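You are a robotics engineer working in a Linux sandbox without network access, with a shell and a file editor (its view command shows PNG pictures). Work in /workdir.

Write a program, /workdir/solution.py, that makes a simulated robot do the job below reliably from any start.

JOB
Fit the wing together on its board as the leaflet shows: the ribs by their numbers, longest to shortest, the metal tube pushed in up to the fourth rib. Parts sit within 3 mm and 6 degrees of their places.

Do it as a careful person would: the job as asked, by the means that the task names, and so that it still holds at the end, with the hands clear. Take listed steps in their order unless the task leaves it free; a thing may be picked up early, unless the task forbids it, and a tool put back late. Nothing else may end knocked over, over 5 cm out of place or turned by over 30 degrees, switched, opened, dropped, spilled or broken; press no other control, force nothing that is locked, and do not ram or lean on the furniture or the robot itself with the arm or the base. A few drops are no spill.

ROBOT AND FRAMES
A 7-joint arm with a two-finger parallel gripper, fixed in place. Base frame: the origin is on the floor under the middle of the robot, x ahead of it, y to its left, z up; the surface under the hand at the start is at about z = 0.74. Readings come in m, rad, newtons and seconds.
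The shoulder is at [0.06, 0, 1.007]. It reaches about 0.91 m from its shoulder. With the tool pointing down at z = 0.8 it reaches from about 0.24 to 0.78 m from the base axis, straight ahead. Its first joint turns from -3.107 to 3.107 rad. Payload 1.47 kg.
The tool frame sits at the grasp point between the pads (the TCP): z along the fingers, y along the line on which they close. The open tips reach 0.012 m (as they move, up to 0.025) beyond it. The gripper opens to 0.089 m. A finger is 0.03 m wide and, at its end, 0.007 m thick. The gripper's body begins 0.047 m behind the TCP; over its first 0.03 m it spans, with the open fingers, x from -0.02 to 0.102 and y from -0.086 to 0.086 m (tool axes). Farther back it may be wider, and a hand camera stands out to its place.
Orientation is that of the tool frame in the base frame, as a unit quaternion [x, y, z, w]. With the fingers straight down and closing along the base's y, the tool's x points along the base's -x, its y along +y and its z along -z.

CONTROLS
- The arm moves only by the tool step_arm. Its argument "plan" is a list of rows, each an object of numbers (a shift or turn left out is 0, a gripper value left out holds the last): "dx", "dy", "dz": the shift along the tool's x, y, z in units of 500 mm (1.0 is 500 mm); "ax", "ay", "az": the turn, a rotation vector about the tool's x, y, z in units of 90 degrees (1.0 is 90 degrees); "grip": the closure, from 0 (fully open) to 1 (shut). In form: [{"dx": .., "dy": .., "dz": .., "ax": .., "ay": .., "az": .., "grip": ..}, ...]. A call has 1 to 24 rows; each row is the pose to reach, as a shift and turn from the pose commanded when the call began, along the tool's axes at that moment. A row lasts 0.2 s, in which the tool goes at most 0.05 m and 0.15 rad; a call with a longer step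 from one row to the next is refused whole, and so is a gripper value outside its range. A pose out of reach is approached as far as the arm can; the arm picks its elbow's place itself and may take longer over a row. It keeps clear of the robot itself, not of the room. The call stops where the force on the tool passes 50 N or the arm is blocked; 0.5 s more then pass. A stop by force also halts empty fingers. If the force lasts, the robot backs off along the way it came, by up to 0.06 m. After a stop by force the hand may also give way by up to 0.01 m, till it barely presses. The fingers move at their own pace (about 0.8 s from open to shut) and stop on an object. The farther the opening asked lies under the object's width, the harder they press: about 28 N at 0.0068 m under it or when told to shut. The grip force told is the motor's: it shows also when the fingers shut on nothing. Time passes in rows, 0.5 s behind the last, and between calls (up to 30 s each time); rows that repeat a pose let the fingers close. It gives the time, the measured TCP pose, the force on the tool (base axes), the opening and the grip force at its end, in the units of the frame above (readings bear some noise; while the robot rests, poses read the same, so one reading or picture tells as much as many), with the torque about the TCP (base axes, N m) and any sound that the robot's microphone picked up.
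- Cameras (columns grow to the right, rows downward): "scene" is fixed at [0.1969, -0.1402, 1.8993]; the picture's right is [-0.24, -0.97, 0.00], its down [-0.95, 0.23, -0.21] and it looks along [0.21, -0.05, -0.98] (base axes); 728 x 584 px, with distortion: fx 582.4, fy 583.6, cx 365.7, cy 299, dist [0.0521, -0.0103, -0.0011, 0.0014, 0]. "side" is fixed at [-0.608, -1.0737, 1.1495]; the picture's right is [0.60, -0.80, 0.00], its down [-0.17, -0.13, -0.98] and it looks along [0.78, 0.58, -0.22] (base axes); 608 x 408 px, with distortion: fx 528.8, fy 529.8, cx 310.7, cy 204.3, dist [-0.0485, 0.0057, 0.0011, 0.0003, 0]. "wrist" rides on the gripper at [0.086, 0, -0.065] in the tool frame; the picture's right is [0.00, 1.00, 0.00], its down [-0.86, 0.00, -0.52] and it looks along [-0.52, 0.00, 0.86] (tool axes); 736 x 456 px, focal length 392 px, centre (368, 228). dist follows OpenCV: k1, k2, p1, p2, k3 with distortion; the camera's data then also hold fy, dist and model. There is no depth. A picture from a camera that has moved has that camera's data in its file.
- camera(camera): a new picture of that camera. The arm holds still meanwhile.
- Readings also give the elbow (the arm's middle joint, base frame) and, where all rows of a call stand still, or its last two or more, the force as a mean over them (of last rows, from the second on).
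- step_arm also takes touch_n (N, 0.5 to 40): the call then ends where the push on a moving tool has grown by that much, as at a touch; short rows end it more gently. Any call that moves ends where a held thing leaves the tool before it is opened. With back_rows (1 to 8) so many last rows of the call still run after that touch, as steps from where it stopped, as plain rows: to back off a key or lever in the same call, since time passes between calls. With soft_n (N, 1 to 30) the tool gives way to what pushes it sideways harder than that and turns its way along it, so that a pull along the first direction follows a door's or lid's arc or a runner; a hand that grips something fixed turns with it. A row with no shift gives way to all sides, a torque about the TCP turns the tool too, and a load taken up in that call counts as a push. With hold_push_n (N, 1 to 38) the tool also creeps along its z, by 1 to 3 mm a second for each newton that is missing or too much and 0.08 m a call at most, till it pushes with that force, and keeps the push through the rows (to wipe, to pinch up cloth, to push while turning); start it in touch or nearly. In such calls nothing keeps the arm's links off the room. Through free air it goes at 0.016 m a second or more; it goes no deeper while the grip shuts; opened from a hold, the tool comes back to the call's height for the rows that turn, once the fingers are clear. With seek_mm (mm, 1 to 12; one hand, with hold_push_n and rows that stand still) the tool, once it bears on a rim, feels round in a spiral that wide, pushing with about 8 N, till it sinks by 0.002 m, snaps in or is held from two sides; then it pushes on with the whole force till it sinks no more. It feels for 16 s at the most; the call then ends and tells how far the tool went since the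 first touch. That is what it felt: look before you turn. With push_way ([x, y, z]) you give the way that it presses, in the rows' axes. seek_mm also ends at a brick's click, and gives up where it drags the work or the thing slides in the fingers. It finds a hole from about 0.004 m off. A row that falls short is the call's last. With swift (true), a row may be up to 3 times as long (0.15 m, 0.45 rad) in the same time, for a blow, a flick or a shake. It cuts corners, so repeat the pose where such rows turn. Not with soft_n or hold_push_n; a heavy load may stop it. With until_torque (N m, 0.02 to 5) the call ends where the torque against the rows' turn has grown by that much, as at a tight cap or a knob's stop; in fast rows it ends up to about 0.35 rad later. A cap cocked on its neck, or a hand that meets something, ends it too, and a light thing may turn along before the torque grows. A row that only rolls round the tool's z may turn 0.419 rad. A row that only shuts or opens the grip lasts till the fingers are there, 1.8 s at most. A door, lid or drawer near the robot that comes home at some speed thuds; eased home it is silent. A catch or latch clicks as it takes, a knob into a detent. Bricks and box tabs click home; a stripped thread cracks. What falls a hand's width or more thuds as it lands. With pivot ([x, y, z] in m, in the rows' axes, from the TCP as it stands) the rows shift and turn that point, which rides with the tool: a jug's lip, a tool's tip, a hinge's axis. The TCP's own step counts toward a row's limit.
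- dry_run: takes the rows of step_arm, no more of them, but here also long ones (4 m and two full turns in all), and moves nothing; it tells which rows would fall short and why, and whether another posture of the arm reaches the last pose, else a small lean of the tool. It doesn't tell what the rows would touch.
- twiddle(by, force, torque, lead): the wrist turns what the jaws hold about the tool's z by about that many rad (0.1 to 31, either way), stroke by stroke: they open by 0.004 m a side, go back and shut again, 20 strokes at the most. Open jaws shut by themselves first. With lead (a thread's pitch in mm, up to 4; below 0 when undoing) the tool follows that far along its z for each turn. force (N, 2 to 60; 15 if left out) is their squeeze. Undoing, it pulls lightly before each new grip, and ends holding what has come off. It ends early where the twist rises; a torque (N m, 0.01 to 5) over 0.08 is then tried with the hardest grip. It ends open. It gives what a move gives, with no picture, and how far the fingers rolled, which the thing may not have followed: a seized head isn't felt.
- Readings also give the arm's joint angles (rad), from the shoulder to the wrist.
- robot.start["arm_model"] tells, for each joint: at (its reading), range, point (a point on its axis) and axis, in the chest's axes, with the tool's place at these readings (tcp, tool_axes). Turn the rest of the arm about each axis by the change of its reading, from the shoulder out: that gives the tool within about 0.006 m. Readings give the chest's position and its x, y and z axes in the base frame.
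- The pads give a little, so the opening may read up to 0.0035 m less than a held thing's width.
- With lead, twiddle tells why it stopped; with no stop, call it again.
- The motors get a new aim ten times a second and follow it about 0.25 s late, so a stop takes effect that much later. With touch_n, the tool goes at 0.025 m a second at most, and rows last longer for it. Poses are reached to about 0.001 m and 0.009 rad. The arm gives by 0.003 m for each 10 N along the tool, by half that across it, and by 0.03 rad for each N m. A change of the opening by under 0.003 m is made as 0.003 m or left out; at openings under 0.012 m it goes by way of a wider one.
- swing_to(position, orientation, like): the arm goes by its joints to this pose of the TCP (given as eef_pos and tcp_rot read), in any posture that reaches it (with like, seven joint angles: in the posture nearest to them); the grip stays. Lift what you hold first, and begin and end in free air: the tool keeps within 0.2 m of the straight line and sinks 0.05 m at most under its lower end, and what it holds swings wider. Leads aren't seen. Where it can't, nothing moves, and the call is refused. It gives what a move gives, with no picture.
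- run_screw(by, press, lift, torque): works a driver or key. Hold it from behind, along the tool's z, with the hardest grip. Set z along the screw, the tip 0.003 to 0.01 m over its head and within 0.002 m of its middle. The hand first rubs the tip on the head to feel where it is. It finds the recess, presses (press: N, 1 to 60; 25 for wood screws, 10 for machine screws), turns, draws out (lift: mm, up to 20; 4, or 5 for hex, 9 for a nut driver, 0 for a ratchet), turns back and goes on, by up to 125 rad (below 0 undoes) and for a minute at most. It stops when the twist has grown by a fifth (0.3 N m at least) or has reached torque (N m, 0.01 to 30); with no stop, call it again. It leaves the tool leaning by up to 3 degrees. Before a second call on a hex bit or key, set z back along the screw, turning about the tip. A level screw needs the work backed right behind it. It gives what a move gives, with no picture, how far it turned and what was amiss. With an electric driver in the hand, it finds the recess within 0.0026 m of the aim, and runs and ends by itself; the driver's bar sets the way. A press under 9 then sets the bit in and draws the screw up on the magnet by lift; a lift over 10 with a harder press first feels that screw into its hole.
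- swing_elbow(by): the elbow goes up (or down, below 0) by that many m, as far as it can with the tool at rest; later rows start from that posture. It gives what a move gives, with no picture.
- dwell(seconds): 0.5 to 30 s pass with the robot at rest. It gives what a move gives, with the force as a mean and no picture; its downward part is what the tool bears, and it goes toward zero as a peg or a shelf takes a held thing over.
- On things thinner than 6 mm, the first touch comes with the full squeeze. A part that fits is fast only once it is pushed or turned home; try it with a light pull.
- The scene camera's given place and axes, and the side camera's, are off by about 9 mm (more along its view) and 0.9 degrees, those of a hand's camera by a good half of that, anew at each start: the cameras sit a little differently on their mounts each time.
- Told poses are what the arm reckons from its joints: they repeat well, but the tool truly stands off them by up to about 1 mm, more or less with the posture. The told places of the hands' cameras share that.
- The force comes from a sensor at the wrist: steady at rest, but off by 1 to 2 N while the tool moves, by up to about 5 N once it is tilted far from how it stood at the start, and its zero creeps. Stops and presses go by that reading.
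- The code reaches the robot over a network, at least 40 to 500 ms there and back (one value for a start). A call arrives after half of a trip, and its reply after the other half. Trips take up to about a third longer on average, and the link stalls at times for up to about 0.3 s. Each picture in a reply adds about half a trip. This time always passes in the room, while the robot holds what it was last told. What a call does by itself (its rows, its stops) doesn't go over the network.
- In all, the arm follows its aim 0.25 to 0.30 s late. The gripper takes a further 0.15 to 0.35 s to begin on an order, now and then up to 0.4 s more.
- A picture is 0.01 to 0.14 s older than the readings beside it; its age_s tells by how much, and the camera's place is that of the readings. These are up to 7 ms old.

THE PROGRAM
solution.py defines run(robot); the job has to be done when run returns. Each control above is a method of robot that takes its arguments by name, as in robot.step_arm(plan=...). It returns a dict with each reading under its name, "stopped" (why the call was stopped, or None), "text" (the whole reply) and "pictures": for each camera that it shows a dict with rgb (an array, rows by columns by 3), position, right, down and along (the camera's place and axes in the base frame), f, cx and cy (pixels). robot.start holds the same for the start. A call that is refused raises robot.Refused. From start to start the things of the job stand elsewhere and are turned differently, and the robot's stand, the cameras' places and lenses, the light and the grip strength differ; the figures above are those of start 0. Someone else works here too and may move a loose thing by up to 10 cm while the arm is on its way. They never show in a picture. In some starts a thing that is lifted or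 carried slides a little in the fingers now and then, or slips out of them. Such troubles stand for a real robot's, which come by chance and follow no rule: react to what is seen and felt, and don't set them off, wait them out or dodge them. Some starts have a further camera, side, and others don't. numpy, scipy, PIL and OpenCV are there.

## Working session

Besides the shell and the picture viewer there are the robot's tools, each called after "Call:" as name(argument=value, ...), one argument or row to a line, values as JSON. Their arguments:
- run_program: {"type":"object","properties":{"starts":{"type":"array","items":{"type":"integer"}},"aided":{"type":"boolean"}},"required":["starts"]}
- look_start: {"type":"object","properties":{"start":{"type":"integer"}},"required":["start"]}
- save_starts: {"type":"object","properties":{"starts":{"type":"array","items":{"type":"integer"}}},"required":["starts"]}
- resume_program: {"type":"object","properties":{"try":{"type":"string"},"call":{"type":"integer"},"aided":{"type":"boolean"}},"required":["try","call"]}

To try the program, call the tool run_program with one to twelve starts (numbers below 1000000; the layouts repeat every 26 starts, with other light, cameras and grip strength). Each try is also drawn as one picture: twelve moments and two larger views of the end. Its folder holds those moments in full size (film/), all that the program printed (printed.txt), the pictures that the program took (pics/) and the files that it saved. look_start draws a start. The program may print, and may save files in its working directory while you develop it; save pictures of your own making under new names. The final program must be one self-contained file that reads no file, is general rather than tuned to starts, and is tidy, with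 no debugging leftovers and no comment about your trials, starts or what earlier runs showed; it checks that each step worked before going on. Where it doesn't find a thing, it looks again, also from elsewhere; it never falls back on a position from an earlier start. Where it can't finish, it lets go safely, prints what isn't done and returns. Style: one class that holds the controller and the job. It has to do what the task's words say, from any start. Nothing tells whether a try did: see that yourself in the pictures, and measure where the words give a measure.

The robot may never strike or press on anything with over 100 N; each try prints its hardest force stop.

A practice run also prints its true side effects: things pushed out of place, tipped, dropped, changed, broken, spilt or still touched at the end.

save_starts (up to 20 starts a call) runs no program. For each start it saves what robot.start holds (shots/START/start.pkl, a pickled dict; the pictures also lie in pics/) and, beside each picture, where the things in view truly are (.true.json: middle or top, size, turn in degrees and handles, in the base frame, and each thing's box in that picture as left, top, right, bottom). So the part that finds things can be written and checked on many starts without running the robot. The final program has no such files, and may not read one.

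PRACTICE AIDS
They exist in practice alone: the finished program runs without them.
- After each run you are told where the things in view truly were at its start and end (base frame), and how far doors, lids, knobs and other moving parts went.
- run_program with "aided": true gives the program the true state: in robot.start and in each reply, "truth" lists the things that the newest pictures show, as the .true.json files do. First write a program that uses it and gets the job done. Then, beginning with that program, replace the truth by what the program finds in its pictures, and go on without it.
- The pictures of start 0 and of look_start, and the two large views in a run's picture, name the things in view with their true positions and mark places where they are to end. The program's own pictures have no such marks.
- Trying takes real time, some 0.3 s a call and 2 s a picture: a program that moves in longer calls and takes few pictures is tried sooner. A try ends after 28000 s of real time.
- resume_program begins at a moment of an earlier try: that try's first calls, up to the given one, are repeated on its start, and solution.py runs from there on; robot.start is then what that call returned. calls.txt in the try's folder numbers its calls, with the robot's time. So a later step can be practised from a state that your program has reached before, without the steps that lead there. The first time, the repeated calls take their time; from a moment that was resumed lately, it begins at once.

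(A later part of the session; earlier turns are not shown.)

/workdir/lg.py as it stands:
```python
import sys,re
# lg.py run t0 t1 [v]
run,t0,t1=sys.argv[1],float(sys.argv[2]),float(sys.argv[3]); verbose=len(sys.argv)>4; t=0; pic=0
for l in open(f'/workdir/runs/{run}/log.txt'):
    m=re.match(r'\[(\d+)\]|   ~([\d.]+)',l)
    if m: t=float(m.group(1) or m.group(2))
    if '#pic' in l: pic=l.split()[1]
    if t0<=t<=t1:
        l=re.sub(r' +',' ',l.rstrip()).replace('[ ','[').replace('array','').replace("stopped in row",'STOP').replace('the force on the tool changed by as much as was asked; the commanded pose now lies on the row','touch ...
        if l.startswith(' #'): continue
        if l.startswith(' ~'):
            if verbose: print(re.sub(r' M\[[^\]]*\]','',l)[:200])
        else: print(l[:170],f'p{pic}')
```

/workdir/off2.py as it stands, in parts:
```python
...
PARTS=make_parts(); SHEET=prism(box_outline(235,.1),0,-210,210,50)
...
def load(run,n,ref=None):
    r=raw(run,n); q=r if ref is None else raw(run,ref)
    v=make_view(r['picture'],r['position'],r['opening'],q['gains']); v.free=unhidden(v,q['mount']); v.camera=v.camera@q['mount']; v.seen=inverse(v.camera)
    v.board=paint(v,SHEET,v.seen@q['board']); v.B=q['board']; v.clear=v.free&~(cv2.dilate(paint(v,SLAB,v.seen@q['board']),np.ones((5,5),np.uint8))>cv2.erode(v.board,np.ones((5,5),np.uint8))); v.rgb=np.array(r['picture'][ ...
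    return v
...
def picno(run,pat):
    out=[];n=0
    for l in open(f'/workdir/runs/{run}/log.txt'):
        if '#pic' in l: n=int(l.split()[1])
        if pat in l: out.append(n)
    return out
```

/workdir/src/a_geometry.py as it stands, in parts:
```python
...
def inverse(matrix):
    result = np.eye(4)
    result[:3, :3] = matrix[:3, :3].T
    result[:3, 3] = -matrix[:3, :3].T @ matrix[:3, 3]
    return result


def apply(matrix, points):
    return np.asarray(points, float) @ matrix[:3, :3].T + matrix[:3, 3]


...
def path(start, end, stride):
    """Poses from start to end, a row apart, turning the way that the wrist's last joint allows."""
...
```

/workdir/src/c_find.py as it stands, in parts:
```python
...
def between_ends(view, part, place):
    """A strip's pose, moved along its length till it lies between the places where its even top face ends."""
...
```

View /workdir/v/a.png

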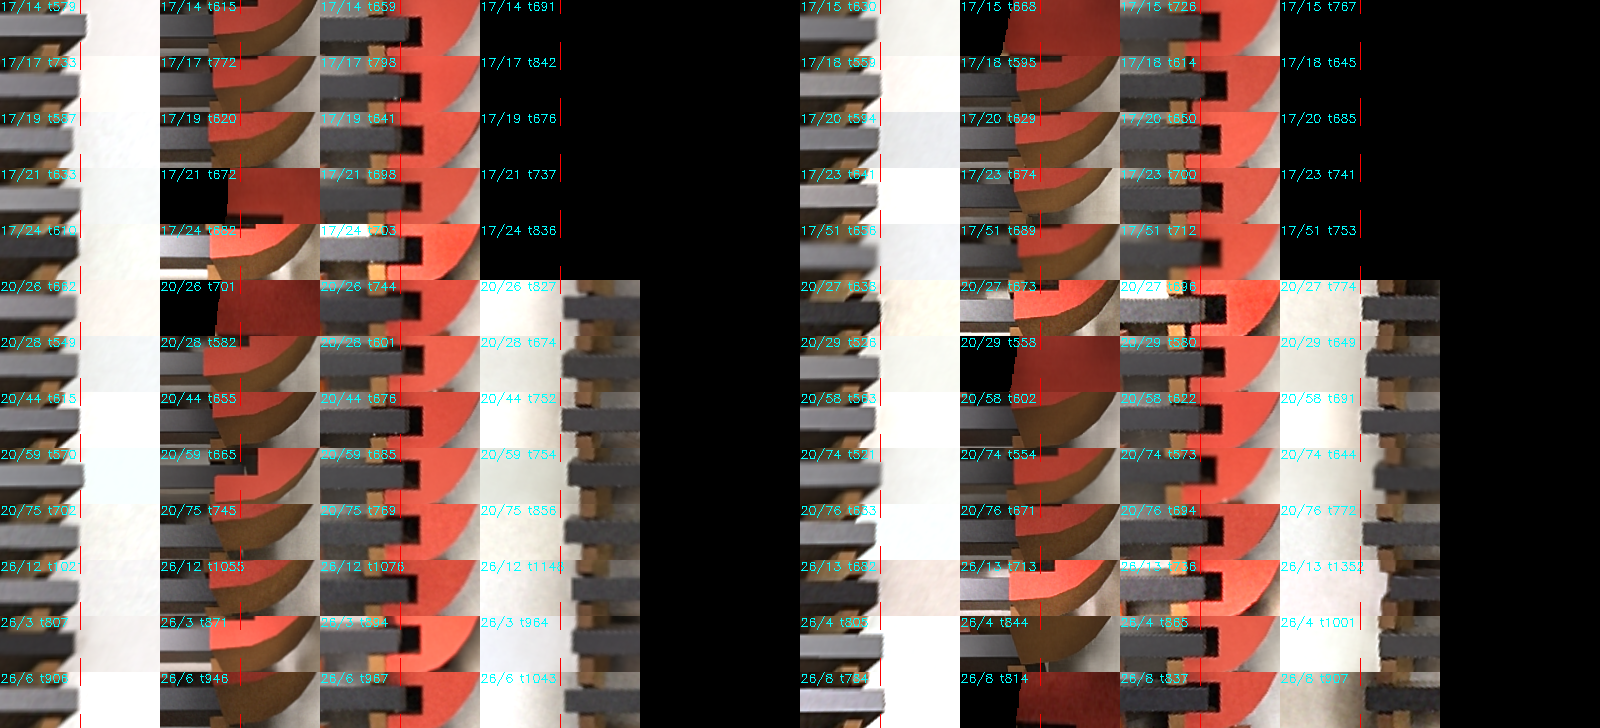

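```bash
cd /workdir && for r in 026_start3 026_start4 026_start6 026_start8 026_start12 026_start13 020_start26 020_start27 020_start28 020_start29 020_start44 020_start58 020_start59 020_start74 020_start75 020_start76; do echo $r $(grep -E '\] (poked|pushed)' runs/$r/log.txt | sed -E 's/^\[[0-9]+\] //; s/poked//' | tr -s ' ' | tr '\n' ';') | cut -c1-330; done; python lg.py 026_start4 925 995 v | cut -c1-150 | grep -v 'o88'
```

```text
026_start3 0 0 [-35.6 -0.4 1. ];pushed -1.4;
026_start4 0 0 [-129.2 0.4 0.9]; 0 1.4 [-129.7 0.2 2.4]; 0 -1.4 [-36.6 -0.1 -1.1];pushed -1.5;
026_start6 0 0 [-129.9 0.4 1.2]; 0 1.4 [-35.7 0.6 1.9];pushed -1.2;
026_start8 0 0 [-36.1 -0.4 0.1];pushed -1.7;
026_start12 0 0 [-35.4 0.6 0.1];pushed -1.2;
026_start13 0 0 [-31.2 -0.2 0.5]; 0 1.4 [-129.3 0.2 2.6]; 0 -1.4 [-31.6 -0. -0.4]; 1.2 0.7 [-129.5 0.6 2. ]; -1.2 0.7 [-130.7 -2.1 1.3]; 1.2 -0.7 [-31.2 1.1 0.4]; -1.2 -0.7 [-130.8 -1.9 0.7]; 0 2.8 [-129.5 -0.7 4.4]; 0 -2.8 [-123.3 -0.2 -1.7]; 0 0 [-36. -0. 0.5];pushed -0.9;
020_start26 0 0 [-35.5 -0. 0.1];pushed -1.0;
020_start27 0 0 [-36.5 -0.4 -0.1];pushed -1.3;
020_start28 0 0 [-36.4 0.2 0.3];pushed -1.3;
020_start29 0 0 [-36.6 0.2 1.3];pushed -1.0;
020_start44 0 0 [-35.6 -0.2 0. ];pushed -1.5;
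020_start58 0 0 [-35.8 0.7 0.4];pushed -1.3;
020_start59 0 0 [-35.3 0.2 0.5];pushed -1.7;
020_start74 0 0 [-32.3 -0. 0.7];pushed -1.9;
020_start75 0 0 [-36.6 0.2 -0.1];pushed -1.2;
020_start76 0 0 [-36.4 0.3 0.1];pushed -0.9;
[928] identified tube 0 [745.8 138. 750.3] ypr[40. -0.5 -0. ] 0.45 p99
[928] grip 0.0 [-28. 0. 23.8] ypr[0. 0. 180.] [724.4 120. 774.1] ypr[40. 0. 180.] 8.0 p99
 ~930.8 at [721.8 117.9 865. ] h40 e[-0.3 0.2 0.6 2.6 -1.2 3.6] F[-0.4, -0.2, 1.2] o16.8 g0.1
 ~932.5 at [721.8 117.9 865. ] h40 e[-0.4 0.3 0. 0.7 -1.9 -2.7] F[-0.3, -0.1, 0.8] o16.8 g0.0 swing
 ~934.2 at [721.8 117.9 830.3] h40 e[0.7 0.7 -2.1 0.7 -1.9 -4.6] F[0.0, -0.2, 0.9] o16.8 g0.2
[935] hover [-0. 1.2 0. -0. 0. 5.6] 56 p100
 ~937.3 at [723.7 120.8 802.1] h40 e[0.3 0.9 -1.2 0.7 -1.9 2.9] F[-0.2, -0.3, 1.4] o16.8 g0.0
 ~939.4 at [723.7 120.8 774.1] h40 e[0.5 0.4 -1. 3.3 -3.1 2.9] F[0.6, -0.5, 1.3] o16.8 g0.1 {5}
 ~941.6 at [723.7 120.8 774.1] h40 e[0.2 0.2 -0.9 0.7 -1.9 2.9] F[-0.1, -0.1, 3.1] o7.6 g24.3
 ~943.1 at [723.7 120.8 804.1] h40 e[-0.2 -0.3 0.1 3.3 -3.1 1. ] F[-0.2, -0.1, 1.1] o7.6 g25.0
 ~948.6 at [215.9 544.2 819.7] h-45 e[0.2 0. 0.5 -0.3 6.3 0.2] F[0.9, -0.1, 1.3] o7.6 g24.7
 ~949.5 at [215.9 544.2 807.8] h-45 e[0.2 -0.3 -1.3 1.8 1.1 -4.3] F[0.1, 0.1, 0.8] o7.6 g25.6
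 ~950.8 at [215.9 544.2 793.2] h-45 e[-0.1 -0.1 0.2 -1.1 4.5 -4.3] F[0.6, -0.2, 1.3] o7.6 g24.5
 ~951.9 at [218.7 541.4 793.2] h-45 e[0.3 -0.2 0.3 -1.1 4.5 -4.3] F[0.0, -0.3, 0.9] o7.6 g24.9 {2}
 ~956.0 at [225.1 535. 793.2] h-45 e[-2.3 -0.3 -0.3 -1.1 4.5 -4.3] F[-0.5, 0.5, 1.6] o7.6 g24.9 {2} STOP 17: touch's line, as far along as the tool go
[956] poked 0 0 [-129.2 0.4 0.9] p100
 ~957.3 at [215.9 544.2 793.2] h-45 e[-0.5 -0.3 -0. -1.1 4.5 -4.3] F[0.1, -0.8, 1.1] o7.6 g25.0
 ~958.2 at [215.9 544.2 794.6] h-45 e[-0.3 0. 0.4 -1.1 4.5 -4.3] F[0.5, -0.2, 1.2] o7.6 g24.8
 ~959.3 at [218.7 541.4 794.6] h-45 e[-0.2 0. -0.3 -1.1 4.5 -4.3] F[0.2, -0.1, 1.2] o7.6 g25.3 {2}
 ~963.4 at [225.1 535. 794.6] h-45 e[-2.8 -0.1 -0.4 -1.1 4.5 -4.3] F[-0.9, 0.6, 1.5] o7.6 g24.7 {2} STOP 17: touch's line, as far along as the tool go
[963] poked 0 1.4 [-129.7 0.2 2.4] p100
 ~964.7 at [215.9 544.2 794.6] h-45 e[-0.1 -0.2 0.1 -1.1 4.5 -4.3] F[0.2, -0.2, 0.9] o7.6 g25.0
 ~965.6 at [215.9 544.2 791.8] h-45 e[0. 0. -0.2 -1.1 4.5 -4.3] F[0.3, -0.2, 1.1] o7.6 g24.5
 ~966.7 at [218.7 541.4 791.8] h-45 e[0.5 0.1 -0.4 -1.1 4.5 -4.3] F[0.3, -0.3, 1.2] o7.6 g24.7 {2}
 ~971.0 at [225.1 535. 791.8] h-45 e[-0.5 -0. -0.3 -1.1 4.5 -4.3] F[0.0, 0.0, 0.8] o7.6 g25.3 {2}
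 ~974.5 at [249.9 510.3 791.8] h-45 e[0.2 -0.3 -0.4 -1.1 4.5 -4.3] F[0.4, -0.2, 0.0] o7.6 g24.5 {2}
 ~978.9 at [256.3 504. 791.8] h-45 e[-0.7 0.1 0.1 -1.1 4.5 -4.3] F[0.5, -0.1, 0.4] o7.6 g25.1 {2}
 ~982.6 at [281. 479.3 791.8] h-45 e[0. 0.4 -0. -1.1 4.5 -4.3] F[-0.1, 0.0, 0.5] o7.6 g25.3 {2}
 ~987.1 at [287.4 472.9 791.8] h-45 e[-0.4 -0.1 0.3 -1.1 4.5 -4.3] F[0.0, -0.2, 0.9] o7.6 g25.1 {2}
 ~988.8 at [289.4 470.9 791.8] h-45 e[-0.6 0.2 0.3 -1.1 4.5 -4.3] F[0.1, 0.3, 0.9] o7.6 g24.9 {2}
[989] poked 0 -1.4 [-36.6 -0.1 -1.1] p100
 ~990.4 at [289.4 470.9 791.8] h-45 e[-0.4 -0.6 0.5 -1.1 4.5 -4.3] F[0.1, 0.1, 1.0] o15.6 g0.0
 ~991.9 at [289.4 470.9 836.8] h-45 e[0.1 -0.3 -0.4 1.8 1.1 -4.3] F[0.2, -0.5, 1.1] o15.6 g0.1
```

```bash
cd /workdir && cat > t40.py <<'EOF'
from off2 import *
C=PARTS[12]
runs=[os.path.basename(r) for r in sorted(glob.glob('runs/0*_start*')) if r[5:8] in ('020','025','026')]
for run in runs:
    c=picno(run,'pushed')
    if not c: continue
    v=load(run,c[0]); home=v.B@C.place
    p,cnt=fit(C,home,[v],[0.05,0.3,3,0.01,20,3])
    print(run[1:3],run[9:],apply(inverse(home),between_ends(v,C,home)[:3,3])[0].round(1),cnt,end=' | ')
EOF
python t40.py; echo; for r in 026_start6 026_start13 026_start3; do grep -B3 -m1 poked runs/$r/log.txt | head -2 | cut -c1-110; done; python lg.py 026_start2 100 420 | cut -c1-130
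```

```text
20 26 0.7 184 | 20 27 0.5 178 | 20 28 0.5 99 | 20 29 1.5 95 | 20 44 0.5 190 | 20 58 0.0 185 | 20 59 1.7 101 | 20 74 3.2 105 | 20 75 1.0 99 | 20 76 0.5 180 | 25 31 2.0 89 | 25 34 0.2 78 | 25 35 0.5 101 | 25 36 1.3 165 | 25 37 0.0 171 | 25 38 0.0 159 | 25 39 -35.8 104 | 25 57 5.5 91 | 25 62 0.2 188 | 26 12 2.8 177 | 26 13 6.8 83 | 26 3 3.0 85 | 26 4 4.5 96 | 26 6 1.0 183 | 26 8 1.0 99 | 
   ~1002.7 at [437.7 281.8 792.1] h-90 e[-0.2  0.1 -0.5  4.2 -1.4 -2.3] F[0.2, -0.3, 0.5] M[0.05, 0.03, 0.01] 
   ~1003.7 at [437.7 277.8 792.1] h-90 e[-0.1  0.1 -0.4  4.2 -1.4 -2.3] F[0.1, -0.1, 0.5] M[0.03, 0.01, 0.01] 
   ~793.1 at [309.9 450.2 793.5] h-45 e[ 0.2 -0.2 -0.6 -1.5 -2.   0.3] F[0.0, 0.2, -0.6] M[0.01, 0.03, -0.01] 
   ~797.4 at [316.3 443.9 793.5] h-45 e[ 0.7 -0.5 -0.5 -2.6  0.6  0.1] F[0.0, 0.5, -0.6] M[0.0, 0.05, -0.03] o
   ~947.9 at [245.3 514.8 793.3] h-45 e[ 0.2 -0.5 -0.4 -2.9  2.5 -0.1] F[0.3, -0.3, -1.4] M[0.04, 0.06, -0.01]
   ~952.1 at [251.7 508.5 793.3] h-45 e[ 0.3  0.3  0.3 -2.9  2.5 -0.1] F[0.0, 0.3, -1.1] M[-0.05, 0.02, -0.01]
[117] identified leading edge 0 [701.4 8.2 740.8] ypr[-135.6 0.1 0.2] 0.53 p15
[135] identified main spar 0 [606.5 270.4 740.2] ypr[39.4 -0.1 -0.1] 0.72 p17
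[135] grip 0.12 [-18. 0. 28.6] ypr[0. 0. 180.] [592.6 258.9 768.7] ypr[39.4 0. 180. ] 4.0 p17
[147] hover [-0. 0. 0. 0. 0. -0.5] 169 p18
[162] board [-0.01 0.03 -0.25 0.35 0. -0.08] 387 p20
[162] in hand [0. -0.02 0. -0. -0. 0.82] 47 p20
[166] lowered [-0.3 0.1 -2.7 -1.9 -3. -4.9] p20
[171] lowered [0.3 -0.1 -2.8 -1.9 -3. -2.3] p20
[176] lowered [0.4 -0.1 -2.7 -1.9 -3. -4.9] p20
[180] lowered [-0.4 0.4 -2.6 -1.9 -3. -2.3] p20
[185] lowered [0.4 -0.1 -2.5 -1.9 -3. -4.9] p20
[190] lowered [-0.2 0.3 -2.8 -1.1 -1.2 -4.9] p20
[194] lowered [-0.1 -0.1 -2.8 -1.9 -3. -4.9] p20
[199] lowered [0.3 0. -2.8 -1.9 -3. -4.9] p20
[203] lowered [0.2 0. -2.8 -1.9 -3. -4.9] p20
[213] board [0.22 -0.17 -0.04 0.22 0.08 -0.18] 1159 p21
[213] inspected main spar [-0. -0.2 2.4 -0. 22.9 -6.8] 228 6.3 p21
[218] board [0. 0.17 0. 0.09 0.14 -0.21] 1255 p22
[218] inspected main spar [-0. -0.2 2.5 -0. 24.3 -7.5] 222 6.6 p22
[218] TROUBLE main spar it does not sit in its place p22
[220] ===== main spar p22
[226] guesses [(1.76, ([654., 225.])), (0.71, ([403., 397.])), (0.58, ([684., 101.])), (0.69, ([773., 195.]))] p23
[244] identified rear spar 0 [652.7 224.6 752.5] ypr[45.9 0. 0. ] 0.84 p25
[261] identified main spar 0 [394.8 403.3 762.1] ypr[-45. 0.7 0. ] 0.77 p27
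[261] grip 0.0 [0. 0. 28.6] ypr[0. 0. 180.] [394.8 403.2 790.6] ypr[-45. -0. 180.] 4.0 p27
[273] hover [0. 0.3 0. 0. 0. -0.1] 210 p28
[283] board [-0.17 -0.07 -0.33 0.25 -0. 0.84] 384 p30
[283] in hand [0. -0.06 0. -0. -0. 0.61] 51 p30
[288] lowered [-0.3 0. -1.7 -1. 2.6 0.2] p30
[293] lowered [0. -0.1 -1.5 -1. 2.6 0.2] p30
[302] board [0.05 0.06 0.17 0.2 0.15 -0.69] 1127 p31
[302] inspected main spar [0. 0.1 2.2 0.9 -0. -3131.4] 227 336.0 p31
[307] board [0.13 0.15 -0.03 0.1 0.15 0.04] 1247 p32
[307] inspected main spar [0. 0.1 2.3 -0. 10.1 1.5] 224 4.0 p32
[307] TROUBLE main spar it does not sit in its place p32
[310] ===== main spar p32
[315] guesses [(1.75, ([654., 224.])), (0.72, ([403., 396.])), (0.63, ([684., 102.])), (0.66, ([772., 196.]))] p33
[333] identified rear spar 0 [652.6 224.6 752.8] ypr[45.9 0. 0. ] 0.84 p35
[350] identified main spar 0 [397.7 401.1 762.4] ypr[135. -0.8 -0. ] 0.79 p37
[350] grip 0.0 [0. 0. 28.6] ypr[0. 0. 180.] [397.8 401. 791. ] ypr[135. 0. 180.] 4.0 p37
[360] hover [0. -0.3 0. -0. 0. -0.1] 211 p38
[375] board [-0.46 -0.04 -0.36 0.3 -0.12 0.63] 366 p40
[375] in hand [0. -0.06 0. -0. -0. 0.57] 50 p40
[380] lowered [-0.1 0.1 -3. -1.1 -3. -1.6] p40
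[385] lowered [-0.1 -0.1 -3.1 0. -5.7 -1.6] p40
[390] lowered [0. 0.1 -2.9 -0.8 -7.5 0.2] p40
[394] lowered [0.2 -0.1 -3.3 0.5 0.6 0.2] p40
[398] lowered [0.3 -0.1 -3.1 3.4 -2.7 0.2] p40
[403] lowered [0.4 -0.1 -3.2 3.4 -2.7 0.2] p40
[408] lowered [0.5 0.1 -3.1 3.4 -2.7 0.2] p40
[412] lowered [0.2 -0.1 -3.3 2.3 -0.1 0.2] p40
[416] lowered [-0.1 0.1 -3.2 2.3 -0.1 0.2] p40
```

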